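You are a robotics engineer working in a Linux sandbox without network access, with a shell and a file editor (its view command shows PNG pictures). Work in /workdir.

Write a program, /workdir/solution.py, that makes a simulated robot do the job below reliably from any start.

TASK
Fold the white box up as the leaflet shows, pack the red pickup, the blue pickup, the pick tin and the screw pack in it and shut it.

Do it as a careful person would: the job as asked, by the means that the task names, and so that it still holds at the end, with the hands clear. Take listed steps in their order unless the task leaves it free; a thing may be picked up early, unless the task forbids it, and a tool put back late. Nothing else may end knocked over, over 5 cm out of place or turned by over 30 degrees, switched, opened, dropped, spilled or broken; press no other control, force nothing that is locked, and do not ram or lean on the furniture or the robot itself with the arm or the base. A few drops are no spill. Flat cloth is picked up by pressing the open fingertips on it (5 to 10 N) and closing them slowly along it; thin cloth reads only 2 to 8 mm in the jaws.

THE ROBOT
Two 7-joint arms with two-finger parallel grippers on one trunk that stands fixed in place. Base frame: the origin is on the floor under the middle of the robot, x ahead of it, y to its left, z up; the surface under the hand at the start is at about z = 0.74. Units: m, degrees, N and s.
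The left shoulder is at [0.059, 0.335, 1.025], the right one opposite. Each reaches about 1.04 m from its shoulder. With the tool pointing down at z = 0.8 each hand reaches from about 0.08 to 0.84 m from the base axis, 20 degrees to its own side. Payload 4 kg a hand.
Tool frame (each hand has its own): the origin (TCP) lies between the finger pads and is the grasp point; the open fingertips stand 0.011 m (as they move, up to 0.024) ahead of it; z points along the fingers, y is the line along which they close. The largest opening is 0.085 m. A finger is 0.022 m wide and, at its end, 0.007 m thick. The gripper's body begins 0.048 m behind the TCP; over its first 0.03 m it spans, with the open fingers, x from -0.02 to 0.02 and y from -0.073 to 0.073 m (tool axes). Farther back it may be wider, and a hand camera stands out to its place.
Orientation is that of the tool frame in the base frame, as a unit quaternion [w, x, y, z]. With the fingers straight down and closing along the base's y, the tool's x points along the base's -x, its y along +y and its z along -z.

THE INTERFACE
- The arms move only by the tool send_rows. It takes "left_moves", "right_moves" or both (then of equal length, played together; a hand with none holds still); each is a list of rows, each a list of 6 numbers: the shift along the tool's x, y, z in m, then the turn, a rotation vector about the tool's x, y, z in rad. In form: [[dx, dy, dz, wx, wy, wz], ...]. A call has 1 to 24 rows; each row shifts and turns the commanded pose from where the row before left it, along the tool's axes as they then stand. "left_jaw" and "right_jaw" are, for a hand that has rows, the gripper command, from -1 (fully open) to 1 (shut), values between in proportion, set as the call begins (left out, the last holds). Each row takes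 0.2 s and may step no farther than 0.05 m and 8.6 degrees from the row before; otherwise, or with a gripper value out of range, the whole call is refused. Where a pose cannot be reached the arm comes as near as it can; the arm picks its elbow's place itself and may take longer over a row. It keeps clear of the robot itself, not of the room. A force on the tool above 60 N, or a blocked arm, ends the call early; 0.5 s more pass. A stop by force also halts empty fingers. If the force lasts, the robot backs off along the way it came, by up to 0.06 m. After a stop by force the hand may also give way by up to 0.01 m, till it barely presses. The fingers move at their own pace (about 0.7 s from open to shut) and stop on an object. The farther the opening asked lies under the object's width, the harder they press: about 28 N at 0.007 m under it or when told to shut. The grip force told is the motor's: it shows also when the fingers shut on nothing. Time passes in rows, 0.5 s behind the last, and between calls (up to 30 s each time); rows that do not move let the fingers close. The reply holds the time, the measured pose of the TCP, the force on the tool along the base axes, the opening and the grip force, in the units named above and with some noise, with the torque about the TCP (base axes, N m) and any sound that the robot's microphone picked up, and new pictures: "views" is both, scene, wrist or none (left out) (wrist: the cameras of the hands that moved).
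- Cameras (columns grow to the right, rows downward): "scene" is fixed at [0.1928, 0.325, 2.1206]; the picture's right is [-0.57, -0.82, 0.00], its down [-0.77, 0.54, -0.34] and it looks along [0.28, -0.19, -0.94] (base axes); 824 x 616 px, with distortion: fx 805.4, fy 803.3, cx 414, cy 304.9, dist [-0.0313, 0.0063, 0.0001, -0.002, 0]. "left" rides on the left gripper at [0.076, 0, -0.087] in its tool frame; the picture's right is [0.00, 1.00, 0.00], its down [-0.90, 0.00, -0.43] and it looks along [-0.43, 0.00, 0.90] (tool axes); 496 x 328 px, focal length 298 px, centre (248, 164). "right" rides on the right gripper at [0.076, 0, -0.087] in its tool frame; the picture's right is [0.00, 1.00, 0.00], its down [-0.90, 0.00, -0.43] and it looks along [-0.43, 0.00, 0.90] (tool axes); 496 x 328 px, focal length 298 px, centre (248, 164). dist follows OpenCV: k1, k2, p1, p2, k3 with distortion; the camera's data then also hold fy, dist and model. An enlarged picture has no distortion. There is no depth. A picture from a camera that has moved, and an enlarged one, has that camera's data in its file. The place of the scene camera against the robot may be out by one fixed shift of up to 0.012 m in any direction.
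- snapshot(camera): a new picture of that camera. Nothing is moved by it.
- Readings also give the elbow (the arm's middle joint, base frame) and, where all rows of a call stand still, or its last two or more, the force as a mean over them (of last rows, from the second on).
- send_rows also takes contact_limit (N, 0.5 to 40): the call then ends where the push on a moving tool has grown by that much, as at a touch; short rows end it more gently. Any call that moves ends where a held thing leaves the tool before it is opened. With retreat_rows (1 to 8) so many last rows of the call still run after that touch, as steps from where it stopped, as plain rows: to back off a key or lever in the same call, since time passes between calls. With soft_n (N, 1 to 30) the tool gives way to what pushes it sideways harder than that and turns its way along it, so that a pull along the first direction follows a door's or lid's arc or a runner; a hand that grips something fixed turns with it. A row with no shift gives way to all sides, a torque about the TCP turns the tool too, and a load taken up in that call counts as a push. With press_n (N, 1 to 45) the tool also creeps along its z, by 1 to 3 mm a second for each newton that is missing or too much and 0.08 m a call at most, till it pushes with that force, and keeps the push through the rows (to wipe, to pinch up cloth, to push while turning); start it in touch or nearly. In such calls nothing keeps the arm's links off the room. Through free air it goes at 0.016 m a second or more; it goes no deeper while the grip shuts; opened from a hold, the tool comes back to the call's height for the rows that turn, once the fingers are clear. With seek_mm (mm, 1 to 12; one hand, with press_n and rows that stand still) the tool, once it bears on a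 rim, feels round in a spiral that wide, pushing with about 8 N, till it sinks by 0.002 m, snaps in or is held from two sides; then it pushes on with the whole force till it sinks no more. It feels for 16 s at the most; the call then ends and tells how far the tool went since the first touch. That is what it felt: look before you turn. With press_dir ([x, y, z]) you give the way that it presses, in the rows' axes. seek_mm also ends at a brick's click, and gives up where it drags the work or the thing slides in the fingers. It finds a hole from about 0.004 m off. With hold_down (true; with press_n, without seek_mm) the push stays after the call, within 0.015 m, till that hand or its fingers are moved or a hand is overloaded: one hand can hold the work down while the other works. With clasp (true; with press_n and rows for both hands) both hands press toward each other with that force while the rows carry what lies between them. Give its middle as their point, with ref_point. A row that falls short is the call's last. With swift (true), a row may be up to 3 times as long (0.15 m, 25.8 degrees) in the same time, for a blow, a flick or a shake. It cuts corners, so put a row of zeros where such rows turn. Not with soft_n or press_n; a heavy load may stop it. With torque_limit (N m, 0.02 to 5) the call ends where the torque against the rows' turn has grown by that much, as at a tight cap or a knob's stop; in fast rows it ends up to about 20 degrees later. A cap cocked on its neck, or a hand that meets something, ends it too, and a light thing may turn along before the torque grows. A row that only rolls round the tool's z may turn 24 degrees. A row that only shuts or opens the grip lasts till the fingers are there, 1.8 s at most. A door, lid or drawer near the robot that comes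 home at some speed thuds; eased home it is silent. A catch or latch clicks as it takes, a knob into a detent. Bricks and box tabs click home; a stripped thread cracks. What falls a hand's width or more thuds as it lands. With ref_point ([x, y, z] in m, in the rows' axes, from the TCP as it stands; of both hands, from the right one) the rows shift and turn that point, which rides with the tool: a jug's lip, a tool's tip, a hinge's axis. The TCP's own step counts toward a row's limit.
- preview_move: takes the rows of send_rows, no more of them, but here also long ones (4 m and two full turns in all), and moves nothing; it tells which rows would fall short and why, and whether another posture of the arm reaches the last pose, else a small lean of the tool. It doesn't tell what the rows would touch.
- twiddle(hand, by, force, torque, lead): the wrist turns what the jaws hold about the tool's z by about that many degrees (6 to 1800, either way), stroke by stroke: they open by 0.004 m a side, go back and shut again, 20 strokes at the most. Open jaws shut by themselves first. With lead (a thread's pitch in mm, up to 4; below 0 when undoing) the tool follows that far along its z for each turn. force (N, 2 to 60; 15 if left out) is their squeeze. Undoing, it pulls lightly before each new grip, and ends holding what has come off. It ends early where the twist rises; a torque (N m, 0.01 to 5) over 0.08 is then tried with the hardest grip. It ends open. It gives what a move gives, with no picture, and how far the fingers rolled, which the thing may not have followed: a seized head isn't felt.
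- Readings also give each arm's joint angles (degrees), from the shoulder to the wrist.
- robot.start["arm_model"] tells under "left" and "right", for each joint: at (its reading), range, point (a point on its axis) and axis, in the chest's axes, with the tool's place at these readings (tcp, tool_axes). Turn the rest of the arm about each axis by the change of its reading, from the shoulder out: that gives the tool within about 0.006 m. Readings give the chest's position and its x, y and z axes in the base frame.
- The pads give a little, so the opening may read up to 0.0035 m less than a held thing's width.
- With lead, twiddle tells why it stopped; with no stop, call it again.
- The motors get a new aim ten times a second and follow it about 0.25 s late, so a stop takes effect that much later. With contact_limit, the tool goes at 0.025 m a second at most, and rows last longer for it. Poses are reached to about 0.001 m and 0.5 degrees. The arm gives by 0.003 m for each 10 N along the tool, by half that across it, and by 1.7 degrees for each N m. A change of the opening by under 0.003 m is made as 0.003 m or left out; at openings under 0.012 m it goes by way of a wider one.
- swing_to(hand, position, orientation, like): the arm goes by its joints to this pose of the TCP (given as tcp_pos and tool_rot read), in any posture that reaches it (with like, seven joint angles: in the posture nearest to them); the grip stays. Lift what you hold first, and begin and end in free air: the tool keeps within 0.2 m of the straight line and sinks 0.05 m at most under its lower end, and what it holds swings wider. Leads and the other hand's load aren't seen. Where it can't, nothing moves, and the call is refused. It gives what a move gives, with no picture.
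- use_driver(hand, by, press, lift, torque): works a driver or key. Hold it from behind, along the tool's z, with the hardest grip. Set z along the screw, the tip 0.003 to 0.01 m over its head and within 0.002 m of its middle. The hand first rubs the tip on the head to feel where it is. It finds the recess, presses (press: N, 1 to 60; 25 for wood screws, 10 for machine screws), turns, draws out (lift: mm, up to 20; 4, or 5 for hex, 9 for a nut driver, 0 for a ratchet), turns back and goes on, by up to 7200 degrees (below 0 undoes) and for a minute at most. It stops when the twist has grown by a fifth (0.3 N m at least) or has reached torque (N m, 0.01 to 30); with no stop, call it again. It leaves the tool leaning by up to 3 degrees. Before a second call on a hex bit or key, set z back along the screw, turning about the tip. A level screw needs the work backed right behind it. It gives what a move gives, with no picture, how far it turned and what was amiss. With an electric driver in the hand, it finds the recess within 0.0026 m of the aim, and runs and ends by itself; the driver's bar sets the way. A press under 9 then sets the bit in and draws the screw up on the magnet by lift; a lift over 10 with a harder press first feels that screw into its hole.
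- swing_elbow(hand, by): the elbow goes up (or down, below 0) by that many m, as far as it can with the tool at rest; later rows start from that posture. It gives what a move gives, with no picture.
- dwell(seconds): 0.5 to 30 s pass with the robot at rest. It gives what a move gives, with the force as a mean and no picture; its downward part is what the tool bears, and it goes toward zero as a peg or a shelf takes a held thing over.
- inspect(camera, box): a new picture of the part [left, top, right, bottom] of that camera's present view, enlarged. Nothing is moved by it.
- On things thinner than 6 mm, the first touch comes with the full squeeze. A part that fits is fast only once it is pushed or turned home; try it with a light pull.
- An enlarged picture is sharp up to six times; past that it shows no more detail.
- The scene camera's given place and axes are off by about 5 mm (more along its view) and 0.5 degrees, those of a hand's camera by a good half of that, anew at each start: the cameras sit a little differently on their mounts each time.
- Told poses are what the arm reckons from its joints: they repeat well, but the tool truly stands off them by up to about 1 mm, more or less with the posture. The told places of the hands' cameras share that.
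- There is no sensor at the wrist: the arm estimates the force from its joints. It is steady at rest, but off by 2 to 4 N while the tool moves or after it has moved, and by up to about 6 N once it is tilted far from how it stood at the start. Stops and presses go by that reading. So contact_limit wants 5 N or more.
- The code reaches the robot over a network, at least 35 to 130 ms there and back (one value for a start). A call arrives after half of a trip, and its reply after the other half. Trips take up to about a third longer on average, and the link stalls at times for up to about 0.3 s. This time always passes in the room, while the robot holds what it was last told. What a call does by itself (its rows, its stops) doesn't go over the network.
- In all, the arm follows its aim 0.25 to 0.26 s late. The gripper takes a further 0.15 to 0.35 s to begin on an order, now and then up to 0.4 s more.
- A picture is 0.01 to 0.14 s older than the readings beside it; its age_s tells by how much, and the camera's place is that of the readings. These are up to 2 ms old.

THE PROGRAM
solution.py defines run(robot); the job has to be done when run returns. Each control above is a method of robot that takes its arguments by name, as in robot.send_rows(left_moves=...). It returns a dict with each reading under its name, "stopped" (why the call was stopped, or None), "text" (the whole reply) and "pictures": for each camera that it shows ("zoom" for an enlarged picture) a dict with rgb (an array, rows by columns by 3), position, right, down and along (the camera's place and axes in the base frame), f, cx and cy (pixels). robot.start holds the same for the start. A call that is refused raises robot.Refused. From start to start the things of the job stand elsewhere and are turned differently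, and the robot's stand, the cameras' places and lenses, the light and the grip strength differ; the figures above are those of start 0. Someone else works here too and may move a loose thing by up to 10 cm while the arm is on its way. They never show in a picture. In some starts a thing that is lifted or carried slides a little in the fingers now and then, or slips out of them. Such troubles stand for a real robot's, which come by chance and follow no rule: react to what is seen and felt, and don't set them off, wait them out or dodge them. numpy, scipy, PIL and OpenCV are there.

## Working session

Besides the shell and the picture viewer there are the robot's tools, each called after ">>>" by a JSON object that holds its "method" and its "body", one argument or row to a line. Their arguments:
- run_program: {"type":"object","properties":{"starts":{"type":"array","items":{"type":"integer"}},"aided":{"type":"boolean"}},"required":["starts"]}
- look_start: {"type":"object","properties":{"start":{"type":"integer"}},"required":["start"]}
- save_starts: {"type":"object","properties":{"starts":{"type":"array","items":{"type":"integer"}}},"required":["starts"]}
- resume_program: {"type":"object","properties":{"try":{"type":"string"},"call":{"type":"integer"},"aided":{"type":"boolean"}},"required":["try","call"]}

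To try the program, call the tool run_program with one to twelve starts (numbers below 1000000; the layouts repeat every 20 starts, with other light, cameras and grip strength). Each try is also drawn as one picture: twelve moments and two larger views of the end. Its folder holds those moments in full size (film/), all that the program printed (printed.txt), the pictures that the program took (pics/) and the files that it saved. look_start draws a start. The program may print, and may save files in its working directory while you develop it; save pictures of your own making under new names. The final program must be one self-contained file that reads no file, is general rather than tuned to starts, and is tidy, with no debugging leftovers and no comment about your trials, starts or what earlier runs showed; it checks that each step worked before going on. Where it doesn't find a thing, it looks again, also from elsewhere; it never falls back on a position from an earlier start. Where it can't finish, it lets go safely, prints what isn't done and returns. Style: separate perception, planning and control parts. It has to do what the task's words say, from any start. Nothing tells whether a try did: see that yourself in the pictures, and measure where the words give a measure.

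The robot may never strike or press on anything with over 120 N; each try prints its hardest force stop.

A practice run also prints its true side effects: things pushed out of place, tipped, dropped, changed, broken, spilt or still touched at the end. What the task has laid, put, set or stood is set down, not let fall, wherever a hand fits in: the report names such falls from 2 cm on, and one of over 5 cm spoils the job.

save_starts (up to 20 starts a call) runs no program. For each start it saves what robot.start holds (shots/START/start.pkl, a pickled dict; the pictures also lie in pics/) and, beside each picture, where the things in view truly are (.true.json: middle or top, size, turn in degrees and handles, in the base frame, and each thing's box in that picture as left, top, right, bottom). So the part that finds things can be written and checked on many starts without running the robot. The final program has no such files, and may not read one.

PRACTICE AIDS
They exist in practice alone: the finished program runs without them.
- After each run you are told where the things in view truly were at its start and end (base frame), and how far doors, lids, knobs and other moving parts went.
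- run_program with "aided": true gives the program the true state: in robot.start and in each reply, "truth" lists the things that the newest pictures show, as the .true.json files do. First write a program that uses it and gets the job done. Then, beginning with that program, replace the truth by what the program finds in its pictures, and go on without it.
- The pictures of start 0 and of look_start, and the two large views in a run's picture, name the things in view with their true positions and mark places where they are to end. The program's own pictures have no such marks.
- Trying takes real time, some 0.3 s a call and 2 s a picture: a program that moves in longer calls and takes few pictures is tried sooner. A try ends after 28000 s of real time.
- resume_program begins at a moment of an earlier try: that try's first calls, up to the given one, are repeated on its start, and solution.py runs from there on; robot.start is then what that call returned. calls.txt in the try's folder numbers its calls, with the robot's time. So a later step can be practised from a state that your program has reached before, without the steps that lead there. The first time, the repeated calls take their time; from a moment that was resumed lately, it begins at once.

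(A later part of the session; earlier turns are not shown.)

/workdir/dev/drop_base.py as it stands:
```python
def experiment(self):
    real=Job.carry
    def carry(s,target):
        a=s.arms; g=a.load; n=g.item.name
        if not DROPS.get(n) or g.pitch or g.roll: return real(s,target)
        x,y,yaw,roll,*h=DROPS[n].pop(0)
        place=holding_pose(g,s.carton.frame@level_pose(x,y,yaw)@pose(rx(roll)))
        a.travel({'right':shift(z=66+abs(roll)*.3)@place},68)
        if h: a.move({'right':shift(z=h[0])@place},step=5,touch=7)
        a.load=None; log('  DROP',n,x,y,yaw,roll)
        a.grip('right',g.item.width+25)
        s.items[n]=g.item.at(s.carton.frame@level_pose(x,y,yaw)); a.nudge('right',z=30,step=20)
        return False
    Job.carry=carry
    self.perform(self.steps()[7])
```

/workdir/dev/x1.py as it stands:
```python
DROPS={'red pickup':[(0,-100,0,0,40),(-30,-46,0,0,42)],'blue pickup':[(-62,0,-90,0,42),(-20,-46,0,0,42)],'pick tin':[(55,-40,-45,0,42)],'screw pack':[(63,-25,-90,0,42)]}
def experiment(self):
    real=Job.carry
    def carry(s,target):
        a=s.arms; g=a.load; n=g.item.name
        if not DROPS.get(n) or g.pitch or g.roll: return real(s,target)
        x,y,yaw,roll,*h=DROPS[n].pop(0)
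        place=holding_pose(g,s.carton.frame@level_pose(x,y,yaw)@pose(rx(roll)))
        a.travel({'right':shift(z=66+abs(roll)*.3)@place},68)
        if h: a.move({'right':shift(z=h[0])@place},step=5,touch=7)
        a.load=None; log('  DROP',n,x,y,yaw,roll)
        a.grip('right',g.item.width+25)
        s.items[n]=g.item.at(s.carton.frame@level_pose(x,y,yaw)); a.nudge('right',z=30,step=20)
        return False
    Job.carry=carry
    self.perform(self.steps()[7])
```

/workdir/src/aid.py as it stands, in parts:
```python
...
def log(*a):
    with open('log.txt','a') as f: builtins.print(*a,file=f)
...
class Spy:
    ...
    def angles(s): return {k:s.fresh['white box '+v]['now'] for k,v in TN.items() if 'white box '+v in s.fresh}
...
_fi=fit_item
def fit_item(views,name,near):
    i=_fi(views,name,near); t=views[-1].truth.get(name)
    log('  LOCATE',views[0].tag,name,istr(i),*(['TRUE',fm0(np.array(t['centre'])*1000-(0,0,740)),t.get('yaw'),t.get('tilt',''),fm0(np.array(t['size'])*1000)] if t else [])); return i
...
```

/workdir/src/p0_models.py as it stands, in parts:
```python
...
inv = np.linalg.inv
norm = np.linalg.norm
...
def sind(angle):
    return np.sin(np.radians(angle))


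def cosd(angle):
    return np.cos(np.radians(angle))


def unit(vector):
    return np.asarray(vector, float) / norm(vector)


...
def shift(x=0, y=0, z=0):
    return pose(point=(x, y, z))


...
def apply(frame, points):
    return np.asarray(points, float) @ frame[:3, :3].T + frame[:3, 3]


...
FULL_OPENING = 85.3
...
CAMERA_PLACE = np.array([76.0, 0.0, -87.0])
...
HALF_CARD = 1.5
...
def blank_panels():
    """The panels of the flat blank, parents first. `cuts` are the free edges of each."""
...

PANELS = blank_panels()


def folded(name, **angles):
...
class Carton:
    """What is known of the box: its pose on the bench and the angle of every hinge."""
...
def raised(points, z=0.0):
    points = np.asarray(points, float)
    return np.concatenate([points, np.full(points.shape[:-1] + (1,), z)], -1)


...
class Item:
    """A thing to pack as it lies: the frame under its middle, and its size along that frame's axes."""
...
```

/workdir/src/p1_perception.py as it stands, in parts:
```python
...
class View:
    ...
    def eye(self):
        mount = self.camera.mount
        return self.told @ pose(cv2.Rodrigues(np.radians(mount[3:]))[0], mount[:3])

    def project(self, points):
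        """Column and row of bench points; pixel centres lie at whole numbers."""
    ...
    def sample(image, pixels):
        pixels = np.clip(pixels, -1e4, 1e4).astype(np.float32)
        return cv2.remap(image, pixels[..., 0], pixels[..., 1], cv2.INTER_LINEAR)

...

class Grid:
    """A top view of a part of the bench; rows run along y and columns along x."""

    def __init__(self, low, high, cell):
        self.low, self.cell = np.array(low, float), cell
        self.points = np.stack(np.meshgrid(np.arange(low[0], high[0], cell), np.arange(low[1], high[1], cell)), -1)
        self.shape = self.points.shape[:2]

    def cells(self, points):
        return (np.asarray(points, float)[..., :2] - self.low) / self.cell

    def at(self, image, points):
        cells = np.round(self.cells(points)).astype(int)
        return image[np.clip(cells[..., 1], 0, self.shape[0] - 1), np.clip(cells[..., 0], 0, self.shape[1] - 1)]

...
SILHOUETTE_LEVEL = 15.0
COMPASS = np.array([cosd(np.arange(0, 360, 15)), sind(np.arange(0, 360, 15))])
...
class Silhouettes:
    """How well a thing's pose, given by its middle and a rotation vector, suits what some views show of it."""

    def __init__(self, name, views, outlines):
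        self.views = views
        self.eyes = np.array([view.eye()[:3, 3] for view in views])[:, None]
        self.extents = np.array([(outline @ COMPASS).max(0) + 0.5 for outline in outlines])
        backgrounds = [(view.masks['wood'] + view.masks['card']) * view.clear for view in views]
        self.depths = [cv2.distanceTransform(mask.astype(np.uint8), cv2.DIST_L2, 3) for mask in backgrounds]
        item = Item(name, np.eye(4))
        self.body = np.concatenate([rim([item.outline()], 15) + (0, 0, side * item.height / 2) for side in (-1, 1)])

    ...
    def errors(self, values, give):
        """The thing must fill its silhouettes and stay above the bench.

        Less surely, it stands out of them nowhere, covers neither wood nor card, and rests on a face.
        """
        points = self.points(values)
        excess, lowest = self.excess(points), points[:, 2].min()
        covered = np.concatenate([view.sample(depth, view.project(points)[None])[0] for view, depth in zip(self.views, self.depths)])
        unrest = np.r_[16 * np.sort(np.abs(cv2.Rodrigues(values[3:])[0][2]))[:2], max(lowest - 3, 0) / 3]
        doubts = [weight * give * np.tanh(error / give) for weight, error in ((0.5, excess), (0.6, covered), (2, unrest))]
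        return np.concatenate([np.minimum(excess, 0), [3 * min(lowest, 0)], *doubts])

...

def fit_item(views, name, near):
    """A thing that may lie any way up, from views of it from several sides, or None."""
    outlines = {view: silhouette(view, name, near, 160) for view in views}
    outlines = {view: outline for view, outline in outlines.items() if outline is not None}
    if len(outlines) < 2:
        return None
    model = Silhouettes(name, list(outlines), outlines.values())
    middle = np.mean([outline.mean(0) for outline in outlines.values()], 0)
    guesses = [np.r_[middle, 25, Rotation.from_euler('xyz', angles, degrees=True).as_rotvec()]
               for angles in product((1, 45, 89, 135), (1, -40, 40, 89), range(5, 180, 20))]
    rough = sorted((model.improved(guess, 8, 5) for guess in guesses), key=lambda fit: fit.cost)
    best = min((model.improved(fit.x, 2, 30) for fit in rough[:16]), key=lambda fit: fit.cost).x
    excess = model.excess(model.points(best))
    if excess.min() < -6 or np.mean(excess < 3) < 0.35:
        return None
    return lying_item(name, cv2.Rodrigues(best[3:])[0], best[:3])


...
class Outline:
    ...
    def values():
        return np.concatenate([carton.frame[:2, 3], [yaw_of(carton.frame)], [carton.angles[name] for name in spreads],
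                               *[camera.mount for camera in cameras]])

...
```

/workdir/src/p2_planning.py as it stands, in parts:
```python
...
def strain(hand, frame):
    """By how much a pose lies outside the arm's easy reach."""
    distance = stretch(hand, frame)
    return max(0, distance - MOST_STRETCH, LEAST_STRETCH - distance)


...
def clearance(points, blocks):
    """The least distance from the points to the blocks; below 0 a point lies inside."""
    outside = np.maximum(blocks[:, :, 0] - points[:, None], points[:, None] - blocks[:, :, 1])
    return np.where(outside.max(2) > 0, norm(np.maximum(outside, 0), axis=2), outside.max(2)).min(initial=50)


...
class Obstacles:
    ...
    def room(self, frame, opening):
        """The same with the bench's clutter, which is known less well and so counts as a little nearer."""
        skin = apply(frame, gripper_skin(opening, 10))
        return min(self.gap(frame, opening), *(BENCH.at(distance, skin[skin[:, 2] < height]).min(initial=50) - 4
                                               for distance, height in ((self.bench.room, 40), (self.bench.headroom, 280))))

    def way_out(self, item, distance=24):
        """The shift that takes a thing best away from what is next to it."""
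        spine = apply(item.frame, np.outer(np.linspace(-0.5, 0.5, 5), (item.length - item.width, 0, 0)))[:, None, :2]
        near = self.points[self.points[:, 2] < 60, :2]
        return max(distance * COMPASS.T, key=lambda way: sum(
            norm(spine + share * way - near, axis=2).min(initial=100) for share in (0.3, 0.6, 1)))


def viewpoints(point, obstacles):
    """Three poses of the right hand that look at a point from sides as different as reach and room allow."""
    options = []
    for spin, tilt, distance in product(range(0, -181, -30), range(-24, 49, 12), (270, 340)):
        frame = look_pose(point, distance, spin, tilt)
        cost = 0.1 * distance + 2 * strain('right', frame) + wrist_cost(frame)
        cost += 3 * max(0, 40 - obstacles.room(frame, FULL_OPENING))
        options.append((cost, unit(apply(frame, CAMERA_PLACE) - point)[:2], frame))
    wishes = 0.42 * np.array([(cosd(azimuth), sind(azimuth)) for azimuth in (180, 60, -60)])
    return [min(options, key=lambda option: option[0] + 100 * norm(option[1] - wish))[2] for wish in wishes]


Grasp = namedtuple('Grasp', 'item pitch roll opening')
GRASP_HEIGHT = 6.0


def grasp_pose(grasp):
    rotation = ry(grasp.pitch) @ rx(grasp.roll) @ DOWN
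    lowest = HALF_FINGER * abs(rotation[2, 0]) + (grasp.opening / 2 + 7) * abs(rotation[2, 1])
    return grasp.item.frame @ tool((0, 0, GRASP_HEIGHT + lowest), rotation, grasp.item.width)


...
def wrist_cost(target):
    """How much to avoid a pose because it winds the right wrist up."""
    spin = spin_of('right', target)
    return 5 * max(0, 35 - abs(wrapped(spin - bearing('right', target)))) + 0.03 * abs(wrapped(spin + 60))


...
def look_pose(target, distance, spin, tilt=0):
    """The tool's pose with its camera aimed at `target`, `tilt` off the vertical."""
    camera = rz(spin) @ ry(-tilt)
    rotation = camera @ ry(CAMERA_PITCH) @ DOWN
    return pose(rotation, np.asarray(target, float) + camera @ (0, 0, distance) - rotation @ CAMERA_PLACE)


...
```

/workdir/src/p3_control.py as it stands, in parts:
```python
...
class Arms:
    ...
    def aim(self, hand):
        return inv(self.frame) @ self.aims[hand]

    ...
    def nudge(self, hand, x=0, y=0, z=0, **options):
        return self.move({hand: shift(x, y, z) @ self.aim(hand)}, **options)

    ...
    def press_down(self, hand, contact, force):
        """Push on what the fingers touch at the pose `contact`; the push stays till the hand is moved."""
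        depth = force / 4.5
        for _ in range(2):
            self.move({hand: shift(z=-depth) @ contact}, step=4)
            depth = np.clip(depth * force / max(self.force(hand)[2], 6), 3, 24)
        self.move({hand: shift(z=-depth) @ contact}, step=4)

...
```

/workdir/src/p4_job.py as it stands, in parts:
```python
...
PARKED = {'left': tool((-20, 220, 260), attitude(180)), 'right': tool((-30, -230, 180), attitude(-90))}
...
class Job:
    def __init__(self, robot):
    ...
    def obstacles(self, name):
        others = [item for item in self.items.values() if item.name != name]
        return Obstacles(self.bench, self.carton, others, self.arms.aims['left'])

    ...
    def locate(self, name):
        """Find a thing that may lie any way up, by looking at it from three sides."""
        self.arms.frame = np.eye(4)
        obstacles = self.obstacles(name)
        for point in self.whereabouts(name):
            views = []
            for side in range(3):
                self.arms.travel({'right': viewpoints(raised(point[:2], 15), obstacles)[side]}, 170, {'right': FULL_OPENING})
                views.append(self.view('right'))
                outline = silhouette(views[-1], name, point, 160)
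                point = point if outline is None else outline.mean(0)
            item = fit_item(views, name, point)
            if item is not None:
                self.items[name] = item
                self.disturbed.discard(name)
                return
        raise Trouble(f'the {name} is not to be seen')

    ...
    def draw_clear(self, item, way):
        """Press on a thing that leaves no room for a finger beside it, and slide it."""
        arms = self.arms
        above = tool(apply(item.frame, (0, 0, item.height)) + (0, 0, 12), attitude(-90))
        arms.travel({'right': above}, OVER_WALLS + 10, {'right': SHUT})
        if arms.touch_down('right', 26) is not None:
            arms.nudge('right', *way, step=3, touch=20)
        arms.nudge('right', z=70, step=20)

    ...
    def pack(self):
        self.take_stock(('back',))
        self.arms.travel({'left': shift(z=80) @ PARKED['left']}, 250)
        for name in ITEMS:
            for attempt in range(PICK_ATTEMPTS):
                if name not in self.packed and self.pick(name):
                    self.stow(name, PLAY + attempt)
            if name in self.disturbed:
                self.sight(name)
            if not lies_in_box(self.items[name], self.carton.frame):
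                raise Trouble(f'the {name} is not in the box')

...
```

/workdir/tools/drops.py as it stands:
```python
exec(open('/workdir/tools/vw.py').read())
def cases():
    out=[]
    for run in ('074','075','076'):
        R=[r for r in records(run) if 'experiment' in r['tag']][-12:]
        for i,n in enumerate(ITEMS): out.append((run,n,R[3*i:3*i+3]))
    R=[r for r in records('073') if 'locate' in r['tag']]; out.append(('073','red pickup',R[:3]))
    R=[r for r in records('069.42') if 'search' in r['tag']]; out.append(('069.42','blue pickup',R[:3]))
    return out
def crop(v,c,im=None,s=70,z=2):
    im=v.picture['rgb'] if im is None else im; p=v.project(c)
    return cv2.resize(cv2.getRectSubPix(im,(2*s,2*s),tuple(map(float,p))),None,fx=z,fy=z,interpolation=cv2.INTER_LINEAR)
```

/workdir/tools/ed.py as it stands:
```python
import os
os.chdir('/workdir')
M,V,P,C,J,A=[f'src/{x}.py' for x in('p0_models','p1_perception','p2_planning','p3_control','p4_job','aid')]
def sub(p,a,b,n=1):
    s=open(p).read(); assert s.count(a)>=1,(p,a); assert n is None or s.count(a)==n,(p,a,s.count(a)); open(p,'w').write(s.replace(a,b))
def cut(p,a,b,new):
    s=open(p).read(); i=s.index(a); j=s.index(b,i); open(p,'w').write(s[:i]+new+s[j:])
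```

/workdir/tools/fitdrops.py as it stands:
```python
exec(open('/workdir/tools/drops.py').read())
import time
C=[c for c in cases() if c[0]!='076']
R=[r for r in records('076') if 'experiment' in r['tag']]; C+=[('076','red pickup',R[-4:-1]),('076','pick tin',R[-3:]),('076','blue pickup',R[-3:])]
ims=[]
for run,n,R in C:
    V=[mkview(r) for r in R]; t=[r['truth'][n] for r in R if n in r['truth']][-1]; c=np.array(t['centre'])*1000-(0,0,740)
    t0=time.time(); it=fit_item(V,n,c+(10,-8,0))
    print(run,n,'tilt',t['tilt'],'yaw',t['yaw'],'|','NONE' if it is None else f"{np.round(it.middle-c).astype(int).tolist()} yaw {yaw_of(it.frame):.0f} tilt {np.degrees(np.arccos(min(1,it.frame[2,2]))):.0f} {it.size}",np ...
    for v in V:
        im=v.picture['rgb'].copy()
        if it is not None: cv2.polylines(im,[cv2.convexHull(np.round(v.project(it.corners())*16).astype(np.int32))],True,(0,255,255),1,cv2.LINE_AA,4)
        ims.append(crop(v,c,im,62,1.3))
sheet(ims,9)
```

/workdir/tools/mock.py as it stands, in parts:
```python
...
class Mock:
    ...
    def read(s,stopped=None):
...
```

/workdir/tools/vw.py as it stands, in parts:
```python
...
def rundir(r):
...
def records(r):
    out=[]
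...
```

View /tmp/a.jpg

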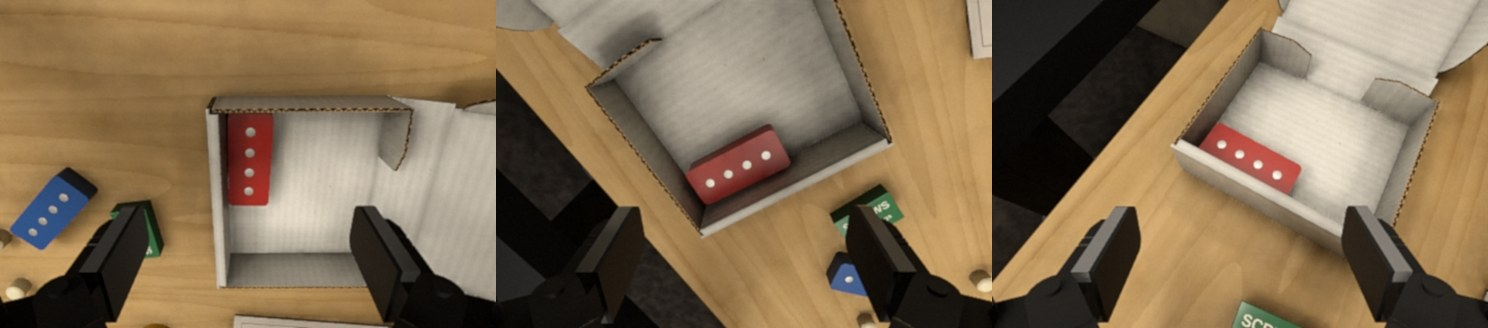

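```bash
cd /workdir; python3 - <<'EOF'
exec(open('/workdir/tools/ed.py').read())
sub(J,"shift(z=80) @ PARKED['left']","shift(z=150) @ PARKED['left']")
cut(V,"    def __init__(self, name, views, outlines):","        item = Item(name, np.eye(4))",'''    def __init__(self, name, outlines, carton):
        self.views = list(outlines)
        self.eyes = np.array([view.eye()[:3, 3] for view in self.views])[:, None]
        self.extents = np.array([(outline @ COMPASS).max(0) + 0.5 for outline in outlines.values()])
        self.depths, self.unhidden = [], []
        for view, outline in outlines.items():
            clear = view.clear_of_walls(carton)
            background = (view.masks['wood'] + view.masks['card']) * clear
            self.depths.append(cv2.distanceTransform(background.astype(np.uint8), cv2.DIST_L2, 3))
            beyond = outline[(outline @ COMPASS).argmax(0)] + 4 * COMPASS.T
            self.unhidden.extend(view.sample(clear, view.project(raised(beyond, SILHOUETTE_LEVEL))[None])[0])
''')
sub(V,"for weight, error in ((0.5, excess), (0.6, covered), (2, unrest))]","for weight, error in\n                  ((0.5, excess * self.unhidden), (0.6, covered), (2, unrest))]")
sub(V,"def fit_item(views, name, near):","def fit_item(views, name, near, carton):")
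sub(V,"Silhouettes(name, list(outlines), outlines.values())","Silhouettes(name, outlines, carton)")
sub(V,"""

class Grid:""","""
    def clear_of_walls(self, carton):
        \"\"\"Where neither a gripper nor a wall of the tray can hide anything.\"\"\"
        clear, places = self.clear.copy(), carton.places()
        for name in TRAY_WALLS:
            if carton.angles[name] > 45:
                corners = np.concatenate([raised(PANELS[name].outline, z) for z in (-1, 2 * HALF_CARD + 1)])
                cv2.fillConvexPoly(clear, cv2.convexHull(np.round(self.project(apply(places[name], corners))).astype(np.int32)), 0)
        return clear


class Grid:""")
sub(M,"PANELS = blank_panels()\n","PANELS = blank_panels()\nTRAY_WALLS = ('front', 'top', 'inner', 'near_side', 'far_side', 'near_back_ear', 'far_back_ear')\n")
sub(J,"fit_item(views, name, point)","fit_item(views, name, point, self.carton)")
sub(A,"def fit_item(views,name,near):\n    i=_fi(views,name,near)","def fit_item(views,name,near,c):\n    i=_fi(views,name,near,c)")
cut(P,"def viewpoints(","Grasp = namedtuple",'''def viewpoints(point, obstacles):
    """Three poses of the right hand that show a point unhidden, from sides as different as reach and room allow."""
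    options = []
    for spin, tilt, distance in product(range(0, -181, -30), range(-24, 49, 12), (270, 340)):
        frame = look_pose(point, distance, spin, tilt)
        ray = unit(apply(frame, CAMERA_PLACE) - point)
        beside_ray = norm(np.cross(obstacles.points - point, ray), axis=1).min(initial=50)
        cost = (0.1 * distance + 2 * strain('right', frame) + wrist_cost(frame) + 2 * max(0, 24 - beside_ray)
                + 3 * max(0, 40 - obstacles.room(frame, FULL_OPENING)))
        options.append((cost, ray[:2], frame))
    wishes = 0.42 * np.array([(cosd(azimuth), sind(azimuth)) for azimuth in (180, 60, -60)])
    return [min(options, key=lambda option: option[0] + 100 * norm(option[1] - wish))[2] for wish in wishes]


''')
s=open('tools/fitdrops.py').read()
s=s.replace("it=fit_item(V,n,c+(10,-8,0))","K=Carton(R[-1]['guess'][0]); K.angles=R[-1]['guess'][1]; it=fit_item(V,n,c+(10,-8,0),K)").replace("ims=[]","""for run in ('077','078'):
    R=[r for r in records(run) if 'locate' in r['tag']]; L=[l.split()[2]+' '+l.split()[3] for l in open(rundir(run)+'/log.txt') if 'LOCATE' in l]
    C+=[(run,n,R[3*i:3*i+3]) for i,n in enumerate(L)]
ims=[]""").replace(",np.round(globals().get('DBG',0),2).tolist()","")
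open('tools/fitdrops.py','w').write(s)
EOF
python3 tools/fitdrops.py | cut -c1-120
```

```text
074 red pickup tilt 41 yaw 90.0 | [0, -2, 0] yaw 91 tilt 41 (89, 38, 21) 1.8s
074 blue pickup tilt 0 yaw 166.0 | [1, -1, 10] yaw -14 tilt 15 (89, 38, 21) 1.7s
074 pick tin tilt 180 yaw -138.0 | [1, -2, -2] yaw 118 tilt 0 (48, 48, 19) 1.3s
074 screw pack tilt 0 yaw 112.0 | [0, -1, 2] yaw 112 tilt 0 (60, 36, 19) 1.7s
075 red pickup tilt 180 yaw -4.0 | [1, 0, 0] yaw 176 tilt 0 (89, 38, 21) 1.8s
075 blue pickup tilt 180 yaw 2.0 | [5, 2, 20] yaw -3 tilt 33 (89, 38, 21) 1.8s
075 pick tin tilt 180 yaw 90.0 | [0, 0, 0] yaw 83 tilt 0 (48, 48, 19) 1.2s
075 screw pack tilt 0 yaw -30.0 | [0, 0, 2] yaw 151 tilt 0 (60, 36, 19) 1.5s
073 red pickup tilt 90 yaw -21.0 | [0, -3, 4] yaw 31 tilt 89 (89, 38, 21) 1.7s
069.42 blue pickup tilt 90 yaw 118.0 | [1, -3, 0] yaw 118 tilt 0 (89, 21, 38) 1.8s
076 red pickup tilt 11 yaw 121.0 | [-1, 1, 0] yaw 120 tilt 0 (89, 38, 21) 1.7s
076 pick tin tilt 180 yaw -80.0 | [0, 0, -2] yaw -34 tilt 0 (48, 48, 19) 2.0s
076 blue pickup tilt 0 yaw 5.0 | [1, 1, -2] yaw 5 tilt 0 (89, 38, 21) 1.9s
077 red pickup tilt 162 yaw -40.0 | [-1, -1, 2] yaw 139 tilt 15 (89, 38, 21) 1.7s
077 red pickup tilt 125 yaw -89.0 | [0, -2, 0] yaw 92 tilt 55 (89, 38, 21) 1.7s
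077 blue pickup tilt 180 yaw -175.0 | [0, -2, 0] yaw 6 tilt 0 (89, 38, 21) 1.9s
077 blue pickup tilt 180 yaw -3.0 | [-1, -3, -2] yaw 176 tilt 0 (89, 38, 21) 1.8s
077 pick tin tilt 85 yaw 176.0 | [1, -2, 1] yaw 90 tilt 82 (48, 48, 19) 1.7s
077 pick tin tilt 85 yaw 176.0 | [1, -2, 1] yaw 90 tilt 82 (48, 48, 19) 1.7s
077 pick tin tilt 102 yaw -160.0 | [0, -2, -1] yaw -65 tilt 80 (48, 48, 19) 1.8s
077 pick tin tilt 102 yaw -160.0 | [-1, 0, -2] yaw -59 tilt 83 (48, 48, 19) 1.7s
077 pick tin tilt 102 yaw -159.0 | [0, -1, -1] yaw -61 tilt 81 (48, 48, 19) 1.7s
077 pick tin tilt 102 yaw -157.0 | [0, -1, -2] yaw -61 tilt 82 (48, 48, 19) 1.8s
077 pick tin tilt 180 yaw -178.0 | [1, -2, 0] yaw -90 tilt 0 (48, 48, 19) 1.8s
077 pick tin tilt 180 yaw -114.0 | [0, 0, -2] yaw 178 tilt 0 (48, 48, 19) 1.3s
077 screw pack tilt 0 yaw 52.0 | [0, -2, 0] yaw 53 tilt 0 (60, 36, 19) 1.9s
077 screw pack tilt 0 yaw 123.0 | [-1, -3, 2] yaw 124 tilt 0 (60, 36, 19) 1.7s
077 screw pack tilt 159 yaw -81.0 | [-1, -2, 1] yaw 100 tilt 22 (60, 36, 19) 1.6s
078 red pickup tilt 0 yaw -179.0 | [0, -1, 0] yaw 2 tilt 0 (89, 38, 21) 1.8s
078 red pickup tilt 0 yaw 178.0 | [-2, -3, -2] yaw 178 tilt 0 (89, 38, 21) 1.5s
078 red pickup tilt 0 yaw 178.0 | [-2, -3, -2] yaw 178 tilt 0 (89, 38, 21) 1.6s
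078 red pickup tilt 0 yaw 178.0 | [-2, -3, -2] yaw 178 tilt 0 (89, 38, 21) 1.6s
078 red pickup tilt 0 yaw 178.0 | [-2, -2, -2] yaw -3 tilt 0 (89, 38, 21) 1.7s
```

```bash
cd /workdir; sed -i "s/(0,-100,0,0,40),//; s/,42)/,4)/g" dev/x1.py; head -1 dev/x1.py; ./mk from=069.41:7 exp=dev/x1.py
```

```text
DROPS={'red pickup':[(-30,-46,0,0,4)],'blue pickup':[(-62,0,-90,0,4),(-20,-46,0,0,4)],'pick tin':[(55,-40,-45,0,4)],'screw pack':[(63,-25,-90,0,4)]}
resume 069_start41 call 267
```

>>> {"method": "resume_program", "body": {
  "try": "069_start41",
  "call": 267,
  "aided": true
}}

```text
start 41: the program ran to its end; ended at 1278 s after 355 calls; force stops 0; side effects: none; picture: runs/079_start41/film.png
truly, at the start (base frame, m): white box middle [0.449, 0.265, 0.741], turned 1.0 degrees; red pickup middle [0.398, -0.108, 0.75], turned 76.0 degrees; white box inside top [0.449, 0.267, 0.743], turned 1.0 degrees; blue pickup middle [0.393, 0.034, 0.75], turned 104.0 degrees; pick tin middle [0.692, -0.027, 0.749], turned 80.0 degrees; screw pack middle [0.517, -0.022, 0.749], turned 7.0 degrees; cream dome knob middle [0.53, -0.175, 0.749], turned 90.0 degrees; cream dome knob middle [0.6, -0.175, 0.749], turned 90.0 degrees; cream dome knob middle [0.46, -0.175, 0.749], turned 90.0 degrees; control pot middle [0.509, -0.239, 0.756], turned -102.0 degrees; control pot middle [0.579, -0.241, 0.756], turned -85.0 degrees; control pot middle [0.439, -0.241, 0.756], turned -82.0 degrees; jack socket middle [0.645, -0.24, 0.755], turned -96.0 degrees; white box back wall middle [0.447, 0.366, 0.741], turned to -0.0 degrees (shut 90.0, open 0.0); white box right side middle [0.56, 0.268, 0.741], turned to 0.0 degrees (shut 90.0, open 0.0); white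 box front wall middle [0.452, 0.164, 0.741], turned to -0.0 degrees (shut 90.0, open 0.0)
truly, at the end (base frame, m): white box middle [0.467, 0.128, 0.741], turned 0.0 degrees; red pickup middle [0.436, 0.158, 0.753], turned 179.0 degrees; white box inside top [0.467, 0.13, 0.743], turned 0.0 degrees; blue pickup middle [0.403, 0.114, 0.767], turned 89.0 degrees; pick tin middle [0.692, -0.027, 0.749], turned 80.0 degrees; screw pack middle [0.517, -0.022, 0.749], turned 7.0 degrees; white box wall top middle [0.467, 0.055, 0.79], turned to 79.4 degrees (shut 90.0, open 0.0); white box front wall middle [0.467, 0.052, 0.766], turned to 89.5 degrees (shut 90.0, open 0.0); white box inner wall middle [0.467, 0.059, 0.767], turned to 99.6 degrees (shut 90.0, open 0.0); white box left side middle [0.381, 0.129, 0.766], turned to 89.9 degrees (shut 90.0, open 0.0); white box right side middle [0.554, 0.128, 0.766], turned to 88.7 degrees (shut 90.0, open 0.0); cream dome knob middle [0.46, -0.175, 0.749], turned 90.0 degrees; cream dome knob middle [0.53, -0.175, 0.749], turned 90.0 degrees; white box left back ear middle [0.408, 0.203, 0.766], turned to 86.9 degrees (shut 90.0, open 0.0); white box lid flap middle [0.468, 0.35, 0.881], turned to 60.1 degrees (shut 90.0, open 0.0); white box right back ear middle [0.528, 0.204, 0.766], turned to 84.3 degrees (shut 90.0, open 0.0)
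truly, parts that move: white box back wall turns from 90 (shut) to 0 (open) degrees: -0 at the start, -0 to 39 on the way, 38.8 at the end; white box right side turns from 90 (shut) to 0 (open) degrees: 0 at the start, 0 to 88.7 on the way, 88.7 at the end; white box front wall turns from 90 (shut) to 0 (open) degrees: -0 at the start, -0 to 89.5 on the way, 89.5 at the end; white box left side turns from 90 (shut) to 0 (open) degrees: 90 at the start, 89.9 to 90 on the way, 89.9 at the end; white box wall top turns from 90 (shut) to 0 (open) degrees: 79.4 at the start, 79.4 to 79.4 on the way, 79.4 at the end; white box inner wall turns from 90 (shut) to 0 (open) degrees: 99.6 at the start, 99.6 to 99.6 on the way, 99.6 at the end; white box left back ear turns from 90 (shut) to 0 (open) degrees: 86.9 at the start, 86.9 to 86.9 on the way, 86.9 at the end; white box lid flap turns from 90 (shut) to 0 (open) degrees: 60.1 at the start, 60.1 to 60.1 on the way, 60.1 at the end
Trouble while trying to pack the things: the red pickup has slipped out.
Trouble while trying to pack the things: the blue pickup is not in the box.
Trouble while trying to pack the things: the blue pickup is not in the box.
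FAIL 7 Trouble('the robot could not pack the things')
```

```bash
cd /workdir; ./ps last 'DROP|LOCATE|PICK|PLACED|SAY|FAIL|STOP|PLAN|draw' 130
```

```text
 PICK red pickup True pitch0 roll0 open60 yaw-104 room9 gap9.8
283 stow:2003 r [402 -71 69] e[-2 0 1] F[0 -0 0] w33 STOP row 5 (right hand): the held thing left the tool; the commanded pose 
SAY Trouble while trying to pack the things: the red pickup has slipped out. [('pack', 1992), ('stow', 2003), ('carry', 2273), ('t
 LOCATE 310_locate red pickup [392 -94 10] yaw101 up[0 0 100] (89, 38, 21) TRUE [392 -93 10] 100 0 [89 38 21]
 PICK red pickup True pitch0 roll0 open60 yaw-79 room9 gap9.8
323 carry:1971 r [436 157 12] e[-0 0 0] F[-2 -0 2] w38 g24 STOP row 5 (right hand): changed by as much as was asked; the commanded
 PLACED red pickup 2 [-2 0 -0]
 PICK blue pickup True pitch0 roll0 open60 yaw-45 room9 gap9.8
337 stow:2003 r [404 127 48] e[-1 1 0] F[0 0 1] w38 g24 STOP row 7 (right hand): changed by as much as was asked; the commanded p
 DROP blue pickup -62 0 -90 0
 LOCATE 345_locate blue pickup [401 114 29] yaw89 up[-4 -28 96] (89, 38, 21) TRUE [403 115 27] 90 19 [89 38 21]
352 draw_clear:1953 r [399 112 51] e[-2 1 0] F[-2 0 0] w0 
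353 draw_clear:1954 r [398 111 40] e[-2 1 0] F[-2 -1 1] w0 STOP row 8 (right hand): changed by as much as was asked; the commanded
354 draw_clear:1955 r [405 88 40] e[-2 1 0] F[-0 3 -1] w0 
355 draw_clear:1956 r [405 88 110] e[-2 1 -0] F[-1 1 -0] w0 
 PICK blue pickup False pitch0 roll0 open60 yaw-91 room-10 gap-10.8
 LOCATE 361_locate blue pickup [401 114 29] yaw89 up[-4 -27 96] (89, 38, 21) TRUE [403 115 27] 90 19 [89 38 21]
368 draw_clear:1953 r [399 112 51] e[-2 1 0] F[-2 0 -1] w0 
369 draw_clear:1954 r [399 112 40] e[-1 1 0] F[-0 -0 2] w0 STOP row 7 (right hand): changed by as much as was asked; the commanded
370 draw_clear:1955 r [406 88 41] e[-1 1 1] F[0 -0 1] w0 
371 draw_clear:1956 r [405 88 110] e[-2 1 0] F[-1 0 -0] w0 
 PICK blue pickup False pitch0 roll0 open60 yaw-91 room-10 gap-10.8
 LOCATE 377_locate blue pickup [401 114 29] yaw89 up[-4 -28 96] (89, 38, 21) TRUE [403 115 27] 90 19 [89 38 21]
384 draw_clear:1953 r [400 111 50] e[-1 1 -0] F[-0 -1 0] w0 
385 draw_clear:1954 r [400 111 40] e[-1 0 0] F[-2 -0 0] w0 STOP row 9 (right hand): changed by as much as was asked; the commanded
386 draw_clear:1955 r [406 88 40] e[-1 1 0] F[-2 0 0] w0 
387 draw_clear:1956 r [406 88 111] e[-1 1 1] F[0 1 1] w0 
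 PICK blue pickup False pitch0 roll0 open60 yaw-91 room-10 gap-10.8
 LOCATE 393_locate blue pickup [401 113 29] yaw89 up[-3 -28 96] (89, 38, 21) TRUE [403 115 27] 90 19 [89 38 21]
400 draw_clear:1953 r [400 111 50] e[-1 1 -1] F[0 0 -0] w0 
401 draw_clear:1954 r [399 110 40] e[-1 0 0] F[-1 -1 2] w0 STOP row 8 (right hand): changed by as much as was asked; the commanded
402 draw_clear:1955 r [406 87 40] e[-1 1 0] F[-3 1 1] w0 
403 draw_clear:1956 r [406 87 110] e[-1 -0 0] F[-0 2 -2] w0 
 PICK blue pickup False pitch0 roll0 open60 yaw-91 room-10 gap-10.9
 LOCATE 409_locate blue pickup [401 113 29] yaw90 up[3 -29 96] (89, 38, 21) TRUE [403 115 27] 90 19 [89 38 21]
416 draw_clear:1953 r [400 110 50] e[-1 1 -0] F[-0 0 1] w0 
417 draw_clear:1954 r [400 110 40] e[-1 1 0] F[-2 0 4] w0 STOP row 8 (right hand): changed by as much as was asked; the commanded 
418 draw_clear:1955 r [406 87 40] e[-1 1 0] F[-0 1 1] w0 
419 draw_clear:1956 r [406 87 111] e[-2 1 1] F[0 1 -2] w0 
 PICK blue pickup False pitch-12 roll0 open60 yaw-90 room-7 gap-7.4
 LOCATE 425_locate blue pickup [402 113 29] yaw89 up[-5 -28 96] (89, 38, 21) TRUE [403 115 27] 90 18 [89 38 21]
432 draw_clear:1953 r [401 111 50] e[-0 1 -0] F[-0 0 -0] w0 
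433 draw_clear:1954 r [401 110 40] e[-0 1 0] F[1 0 1] w0 STOP row 8 (right hand): changed by as much as was asked; the commanded p
434 draw_clear:1955 r [407 87 40] e[-0 0 1] F[1 0 -0] w0 
435 draw_clear:1956 r [407 88 110] e[-0 1 -0] F[-0 2 -1] w0 
 PICK blue pickup False pitch0 roll0 open60 yaw-91 room-11 gap-11.0
 LOCATE 441_locate blue pickup [401 113 29] yaw90 up[5 -29 96] (89, 38, 21) TRUE [403 115 27] 90 18 [89 38 21]
448 draw_clear:1953 r [402 110 52] e[1 0 1] F[1 -0 -0] w0 
449 draw_clear:1954 r [402 110 40] e[0 -0 0] F[-1 -0 1] w0 STOP row 8 (right hand): changed by as much as was asked; the commanded
450 draw_clear:1955 r [408 86 40] e[1 -0 0] F[-1 1 0] w0 
451 draw_clear:1956 r [408 87 109] e[-0 0 -1] F[-1 -0 -0] w0 
 PICK blue pickup False pitch-12 roll0 open60 yaw-90 room-7 gap-7.4
 LOCATE 457_locate blue pickup [401 113 29] yaw89 up[-4 -27 96] (89, 38, 21) TRUE [403 115 27] 90 18 [89 38 21]
SAY Trouble while trying to pack the things: the blue pickup is not in the box. []
 LOCATE 484_locate blue pickup [401 113 29] yaw89 up[-3 -27 96] (89, 38, 21) TRUE [403 115 27] 90 18 [89 38 21]
491 draw_clear:1953 r [401 111 51] e[1 1 1] F[-1 -1 1] w0 
492 draw_clear:1954 r [402 111 40] e[1 1 0] F[-1 -1 2] w0 STOP row 9 (right hand): changed by as much as was asked; the commanded 
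493 draw_clear:1955 r [408 87 39] e[1 1 -0] F[-1 2 0] w0 
494 draw_clear:1956 r [408 88 110] e[1 1 1] F[-1 1 -0] w0 
 PICK blue pickup False pitch0 roll0 open60 yaw-91 room-10 gap-10.6
 LOCATE 500_locate blue pickup [402 113 29] yaw89 up[-5 -28 96] (89, 38, 21) TRUE [403 115 27] 90 18 [89 38 21]
507 draw_clear:1953 r [403 111 50] e[2 2 -0] F[-0 1 0] w0 
508 draw_clear:1954 r [402 111 40] e[2 1 0] F[0 0 1] w0 STOP row 8 (right hand): changed by as much as was asked; the commanded p
509 draw_clear:1955 r [409 88 40] e[2 2 0] F[-2 2 0] w0 
510 draw_clear:1956 r [408 87 110] e[1 1 0] F[-0 1 0] w0 
 PICK blue pickup False pitch0 roll0 open60 yaw-91 room-10 gap-10.4
 LOCATE 516_locate blue pickup [401 113 29] yaw89 up[-3 -27 96] (89, 38, 21) TRUE [403 115 27] 90 18 [89 38 21]
523 draw_clear:1953 r [403 110 50] e[3 0 -0] F[0 1 1] w0 
524 draw_clear:1954 r [404 110 40] e[3 1 0] F[-1 0 -0] w0 STOP row 9 (right hand): changed by as much as was asked; the commanded 
525 draw_clear:1955 r [409 87 40] e[2 1 -0] F[-0 1 1] w0 
526 draw_clear:1956 r [408 87 110] e[2 1 -0] F[-3 -1 -1] w0 
 PICK blue pickup False pitch0 roll0 open60 yaw-91 room-10 gap-10.3
 LOCATE 532_locate blue pickup [401 113 29] yaw89 up[-5 -25 97] (89, 38, 21) TRUE [403 115 27] 90 18 [89 38 21]
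539 draw_clear:1953 r [403 110 50] e[3 0 0] F[-1 -0 0] w0 
540 draw_clear:1954 r [403 110 39] e[3 0 0] F[-1 -0 3] w0 STOP row 8 (right hand): changed by as much as was asked; the commanded 
541 draw_clear:1955 r [409 87 40] e[3 0 0] F[-1 2 1] w0 
542 draw_clear:1956 r [409 87 110] e[3 1 0] F[-2 1 -0] w0 
 PICK blue pickup False pitch0 roll0 open60 yaw-91 room-11 gap-11.0
 LOCATE 548_locate blue pickup [402 113 29] yaw89 up[-5 -27 96] (89, 38, 21) TRUE [403 115 27] 90 18 [89 38 21]
555 draw_clear:1953 r [404 110 51] e[4 0 1] F[-0 2 0] w0 
556 draw_clear:1954 r [404 109 39] e[4 -0 0] F[-1 0 1] w0 STOP row 9 (right hand): changed by as much as was asked; the commanded 
557 draw_clear:1955 r [411 87 40] e[4 0 0] F[-1 0 -0] w0 
558 draw_clear:1956 r [409 86 110] e[2 -0 1] F[-0 -1 0] w0 
 PICK blue pickup False pitch0 roll0 open60 yaw-91 room-10 gap-10.3
 LOCATE 564_locate blue pickup [402 113 29] yaw89 up[-4 -28 96] (89, 38, 21) TRUE [403 115 27] 90 18 [89 38 21]
571 draw_clear:1953 r [405 110 51] e[4 0 0] F[-2 0 1] w0 
572 draw_clear:1954 r [404 109 39] e[4 0 0] F[-2 -0 1] w0 STOP row 9 (right hand): changed by as much as was asked; the commanded 
573 draw_clear:1955 r [411 86 39] e[4 -0 0] F[-3 2 1] w0 
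574 draw_clear:1956 r [410 86 109] e[3 -0 0] F[-1 2 -3] w0 
 PICK blue pickup False pitch-12 roll0 open60 yaw-91 room-7 gap-7.4
 LOCATE 580_locate blue pickup [401 113 29] yaw89 up[-4 -26 96] (89, 38, 21) TRUE [403 115 27] 89 18 [89 38 21]
587 draw_clear:1953 r [405 110 52] e[4 0 1] F[-1 -1 0] w0 
588 draw_clear:1954 r [405 110 40] e[4 0 0] F[-0 -0 2] w0 STOP row 8 (right hand): changed by as much as was asked; the commanded 
589 draw_clear:1955 r [411 86 39] e[4 -0 -0] F[-2 1 1] w0 
590 draw_clear:1956 r [410 87 110] e[3 0 0] F[0 0 -0] w0 
 PICK blue pickup False pitch-12 roll0 open60 yaw-91 room-7 gap-7.7
 LOCATE 596_locate blue pickup [401 113 29] yaw89 up[-4 -26 97] (89, 38, 21) TRUE [403 114 27] 89 18 [89 38 21]
603 draw_clear:1953 r [405 110 51] e[5 0 0] F[-2 1 -1] w0 
604 draw_clear:1954 r [405 109 39] e[4 -0 0] F[-1 -0 1] w0 STOP row 8 (right hand): changed by as much as was asked; the commanded
605 draw_clear:1955 r [410 86 39] e[3 -0 -0] F[-1 2 0] w0 
606 draw_clear:1956 r [410 87 109] e[4 0 0] F[-0 1 -0] w0 
 PICK blue pickup False pitch-12 roll0 open60 yaw-91 room-7 gap-7.6
 LOCATE 612_locate blue pickup [401 113 29] yaw88 up[-4 -26 97] (89, 38, 21) TRUE [403 114 27] 89 18 [89 38 21]
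SAY Trouble while trying to pack the things: the blue pickup is not in the box. []
FAIL 7 Trouble('the robot could not pack the things') [('<lambda>', 2253), ('experiment', 2280)]
```

```bash
cd /workdir; python3 - <<'EOF'
exec(open('/workdir/tools/ed.py').read())
cut(P,"    def way_out(","def viewpoints(",'''    def way_out(self, item):
        """The short shift that gives the fingers most room beside a thing and runs it into nothing."""
        body = np.array([[(-item.length, item.length), (-item.width, item.width), (0, 2 * item.height)]]) / 2

        def merit(way):
            moved = item.at(shift(*way) @ item.frame)
            gap = self.gap(grasp_pose(Grasp(moved, 0, 0, item.width + 12)), item.width + 12)
            return min(gap, 4) + 2 * min(clearance(apply(inv(moved.frame), self.solid), body), 0) - 0.05 * norm(way)

        return max((distance * way for distance in (14, 22, 30) for way in COMPASS.T), key=merit)


''')
sub(J,"""            arms.nudge('right', *way, step=3, touch=20)
""","""            arms.press_down('right', arms.aim('right'), 12)
            arms.nudge('right', *way, step=3)
""")
s=open('dev/drop_base.py').read()
EOF
./mk from=069.41:7 exp=dev/x1.py last=7
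```

```text
resume 069_start41 call 267
```

>>> {"method": "resume_program", "body": {
  "try": "069_start41",
  "call": 267,
  "aided": true
}}

```text
start 41: the program ran to its end; ended at 1543 s after 534 calls; force stops 0; side effects: screw pack was let fall 2 cm into its place; picture: runs/080_start41/film.png
truly, at the start (base frame, m): white box middle [0.449, 0.265, 0.741], turned 1.0 degrees; red pickup middle [0.398, -0.108, 0.75], turned 76.0 degrees; white box inside top [0.449, 0.267, 0.743], turned 1.0 degrees; blue pickup middle [0.393, 0.034, 0.75], turned 104.0 degrees; pick tin middle [0.692, -0.027, 0.749], turned 80.0 degrees; screw pack middle [0.517, -0.022, 0.749], turned 7.0 degrees; cream dome knob middle [0.53, -0.175, 0.749], turned 90.0 degrees; cream dome knob middle [0.6, -0.175, 0.749], turned 90.0 degrees; cream dome knob middle [0.46, -0.175, 0.749], turned 90.0 degrees; control pot middle [0.509, -0.239, 0.756], turned -102.0 degrees; control pot middle [0.579, -0.241, 0.756], turned -85.0 degrees; control pot middle [0.439, -0.241, 0.756], turned -82.0 degrees; jack socket middle [0.645, -0.24, 0.755], turned -96.0 degrees; white box back wall middle [0.447, 0.366, 0.741], turned to -0.0 degrees (shut 90.0, open 0.0); white box right side middle [0.56, 0.268, 0.741], turned to 0.0 degrees (shut 90.0, open 0.0); white box front wall middle [0.452, 0.164, 0.741], turned to -0.0 degrees (shut 90.0, open 0.0)
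truly, at the end (base frame, m): white box middle [0.47, 0.123, 0.741], turned 0.0 degrees; red pickup middle [0.441, 0.158, 0.762], turned 172.0 degrees; white box inside top [0.47, 0.125, 0.743], turned 0.0 degrees; blue pickup middle [0.44, 0.099, 0.753], turned -180.0 degrees; pick tin middle [0.515, 0.156, 0.752], turned 116.0 degrees; screw pack middle [0.506, 0.098, 0.752], turned 88.0 degrees; white box wall top middle [0.47, 0.049, 0.79], turned to 79.9 degrees (shut 90.0, open 0.0); white box front wall middle [0.47, 0.046, 0.766], turned to 89.5 degrees (shut 90.0, open 0.0); white box inner wall middle [0.47, 0.053, 0.767], turned to 99.1 degrees (shut 90.0, open 0.0); white box right side middle [0.557, 0.123, 0.766], turned to 88.6 degrees (shut 90.0, open 0.0); white box right back ear middle [0.53, 0.199, 0.766], turned to 84.0 degrees (shut 90.0, open 0.0); white box left side middle [0.384, 0.123, 0.766], turned to 90.0 degrees (shut 90.0, open 0.0); cream dome knob middle [0.53, -0.175, 0.749], turned 90.0 degrees; cream dome knob middle [0.6, -0.175, 0.749], turned 90.0 degrees; cream dome knob middle [0.46, -0.175, 0.749], turned 90.0 degrees; white box back wall middle [0.47, 0.219, 0.756], turned to 36.0 degrees (shut 90.0, open 0.0)
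truly, parts that move: white box back wall turns from 90 (shut) to 0 (open) degrees: -0 at the start, -0 to 39 on the way, 36 at the end; white box right side turns from 90 (shut) to 0 (open) degrees: 0 at the start, 0 to 88.7 on the way, 88.6 at the end; white box front wall turns from 90 (shut) to 0 (open) degrees: -0 at the start, -0 to 89.5 on the way, 89.5 at the end; white box left side turns from 90 (shut) to 0 (open) degrees: 90 at the start, 89 to 90.2 on the way, 90 at the end; white box wall top turns from 90 (shut) to 0 (open) degrees: 79.4 at the start, 79.4 to 79.9 on the way, 79.9 at the end; white box inner wall turns from 90 (shut) to 0 (open) degrees: 99.6 at the start, 99.1 to 99.6 on the way, 99.1 at the end; white box left back ear turns from 90 (shut) to 0 (open) degrees: 86.9 at the start, 86.8 to 86.9 on the way, 86.8 at the end; white box lid flap turns from 90 (shut) to 0 (open) degrees: 60.1 at the start, 60 to 60.1 on the way, 60 at the end
Trouble while trying to pack the things: the red pickup has slipped out.
Trouble while trying to pack the things: the blue pickup is not in the box.
DONE
```

```bash
cd /workdir; ./ps last 'DROP|LOCATE|PICK|PLACED|SAY|FAIL|PLAN|draw_clear:...[68] ' 110 | head -60
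```

```text
 PICK red pickup True pitch0 roll0 open60 yaw-104 room9 gap9.8
SAY Trouble while trying to pack the things: the red pickup has slipped out. [('pack', 1997), ('stow', 2008), 
 LOCATE 310_locate red pickup [417 -30 19] yaw150 up[0 0 100] (89, 21, 38) TRUE [417 -29 19] 150 90 [89 38 21]
 PICK red pickup True pitch0 roll0 open43 yaw-30 room8 gap8.0
 LOCATE 331_locate red pickup [434 155 19] yaw-1 up[0 0 100] (89, 21, 38) TRUE [436 156 22] -180 90 [89 38 21]
 PLACED red pickup 2 [-2 -1 -1]
 PICK blue pickup True pitch0 roll0 open60 yaw-45 room9 gap9.8
 DROP blue pickup -62 0 -90 0
 LOCATE 354_locate blue pickup [404 106 44] yaw92 up[0 -23 97] (89, 38, 21) TRUE [406 109 33] 90 28 [89 38 21]
 PICK blue pickup False pitch0 roll-12 open60 yaw-88 room3 gap3.4
 LOCATE 372_locate blue pickup [401 105 49] yaw94 up[0 0 100] (89, 38, 21) TRUE [402 108 33] 90 28 [89 38 21]
 PICK blue pickup False pitch0 roll-6 open60 yaw-86 room3 gap3.7
 LOCATE 390_locate blue pickup [399 105 42] yaw91 up[2 -26 97] (89, 38, 21) TRUE [400 107 33] 90 27 [89 38 21]
 PICK blue pickup False pitch-12 roll-12 open60 yaw-89 room4 gap4.4
 LOCATE 408_locate blue pickup [397 106 44] yaw91 up[1 -25 97] (89, 38, 21) TRUE [398 107 33] 90 27 [89 38 21]
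 PICK blue pickup False pitch0 roll-12 open60 yaw-89 room2 gap2.5
 LOCATE 426_locate blue pickup [394 105 37] yaw88 up[-5 -33 94] (89, 38, 21) TRUE [396 107 33] 89 27 [89 38 21
 PICK blue pickup False pitch-24 roll-12 open60 yaw-92 room-0 gap-0.6
 LOCATE 444_locate blue pickup [392 109 10] yaw93 up[0 0 100] (89, 38, 21) TRUE [394 111 13] 94 0 [89 38 21]
452 draw_clear:1958 r [394 109 23] e[3 -0 0] F[0 0 2] w0 STOP row 7 (right hand): changed by as much as was as
 PICK blue pickup False pitch0 roll0 open60 yaw-87 room-8 gap-8.8
 LOCATE 463_locate blue pickup [404 105 10] yaw89 up[0 0 100] (89, 38, 21) TRUE [405 107 13] 90 0 [89 38 21]
 PICK blue pickup True pitch0 roll-6 open46 yaw-91 room2 gap2.3
 PLAN choose_parking [408 -56 -91]
SAY Trouble while trying to pack the things: the blue pickup is not in the box. []
 PICK blue pickup True pitch0 roll0 open60 yaw-90 room9 gap9.8
 DROP blue pickup -20 -46 0 0
 LOCATE 513_locate blue pickup [435 80 10] yaw-178 up[0 0 100] (89, 38, 21) TRUE [435 83 13] -178 0 [89 38 21]
521 draw_clear:1958 r [436 79 23] e[2 -0 0] F[-1 -1 -0] w0 STOP row 7 (right hand): changed by as much as was 
 PICK blue pickup False pitch0 roll0 open60 yaw2 room-10 gap-10.6
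 LOCATE 532_locate blue pickup [438 93 10] yaw-177 up[0 0 100] (89, 38, 21) TRUE [439 97 13] -178 0 [89 38 21]
540 draw_clear:1958 r [440 92 23] e[2 -0 0] F[-2 1 2] w0 STOP row 6 (right hand): changed by as much as was as
 PICK blue pickup False pitch0 roll0 open50 yaw3 room-3 gap-3.1
 LOCATE 551_locate blue pickup [452 94 10] yaw2 up[0 0 100] (89, 38, 21) TRUE [453 98 13] -178 0 [89 38 21]
559 draw_clear:1958 r [453 94 23] e[1 1 0] F[0 1 1] w0 STOP row 7 (right hand): changed by as much as was aske
 PICK blue pickup False pitch0 roll0 open50 yaw2 room-3 gap-3.1
 LOCATE 570_locate blue pickup [463 94 10] yaw3 up[0 0 100] (89, 38, 21) TRUE [465 98 13] -178 0 [89 38 21]
 PICK blue pickup True pitch0 roll-6 open46 yaw3 room1 gap1.0
 PLAN choose_parking [420 -44 3]
 PICK blue pickup True pitch0 roll0 open60 yaw-0 room9 gap9.8
 PLACED blue pickup 2 [-0 1 0]
 PICK pick tin True pitch0 roll0 open70 yaw-60 room11 gap11.0
 DROP pick tin 55 -40 -45 0
 LOCATE 617_locate pick tin [509 83 10] yaw-86 up[0 0 100] (48, 48, 19) TRUE [507 88 13] 93 0 [48 48 19]
625 draw_clear:1958 r [510 82 21] e[1 -1 0] F[0 0 3] w0 STOP row 7 (right hand): changed by as much as was ask
 PICK pick tin False pitch0 roll0 open60 yaw-56 room-3 gap-3.7
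 LOCATE 636_locate pick tin [505 99 20] yaw-114 up[0 0 100] (48, 48, 19) TRUE [504 102 13] 93 0 [48 48 19]
 PICK pick tin True pitch0 roll0 open60 yaw-24 room3 gap3.5
 LOCATE 657_locate pick tin [501 155 10] yaw-24 up[0 0 100] (48, 48, 19) TRUE [501 156 12] 115 0 [48 48 19]
 PLACED pick tin 2 [-1 -1 -22]
 PICK screw pack True pitch0 roll0 open58 yaw-172 room5 gap5.0
 DROP screw pack 63 -25 -90 0
 LOCATE 680_locate screw pack [527 96 10] yaw91 up[0 0 100] (60, 36, 19) TRUE [527 98 12] 88 0 [60 36 19]
688 draw_clear:1958 r [528 95 21] e[2 -1 0] F[-1 0 4] w0 STOP row 7 (right hand): changed by as much as was as
 PICK screw pack False pitch0 roll0 open44 yaw-89 room-4 gap-4.2
 LOCATE 699_locate screw pack [505 95 10] yaw88 up[0 0 100] (60, 36, 19) TRUE [506 98 12] 88 0 [60 36 19]
 PICK screw pack False pitch0 roll0 open44 yaw-92 room0 gap0.1
 LOCATE 715_locate screw pack [505 96 10] yaw91 up[0 0 100] (60, 36, 19) TRUE [506 98 12] 88 0 [60 36 19]
 PICK screw pack False pitch0 roll0 open44 yaw-89 room0 gap0.3
 LOCATE 731_locate screw pack [505 96 10] yaw89 up[0 0 100] (60, 36, 19) TRUE [506 98 12] 88 0 [60 36 19]
```

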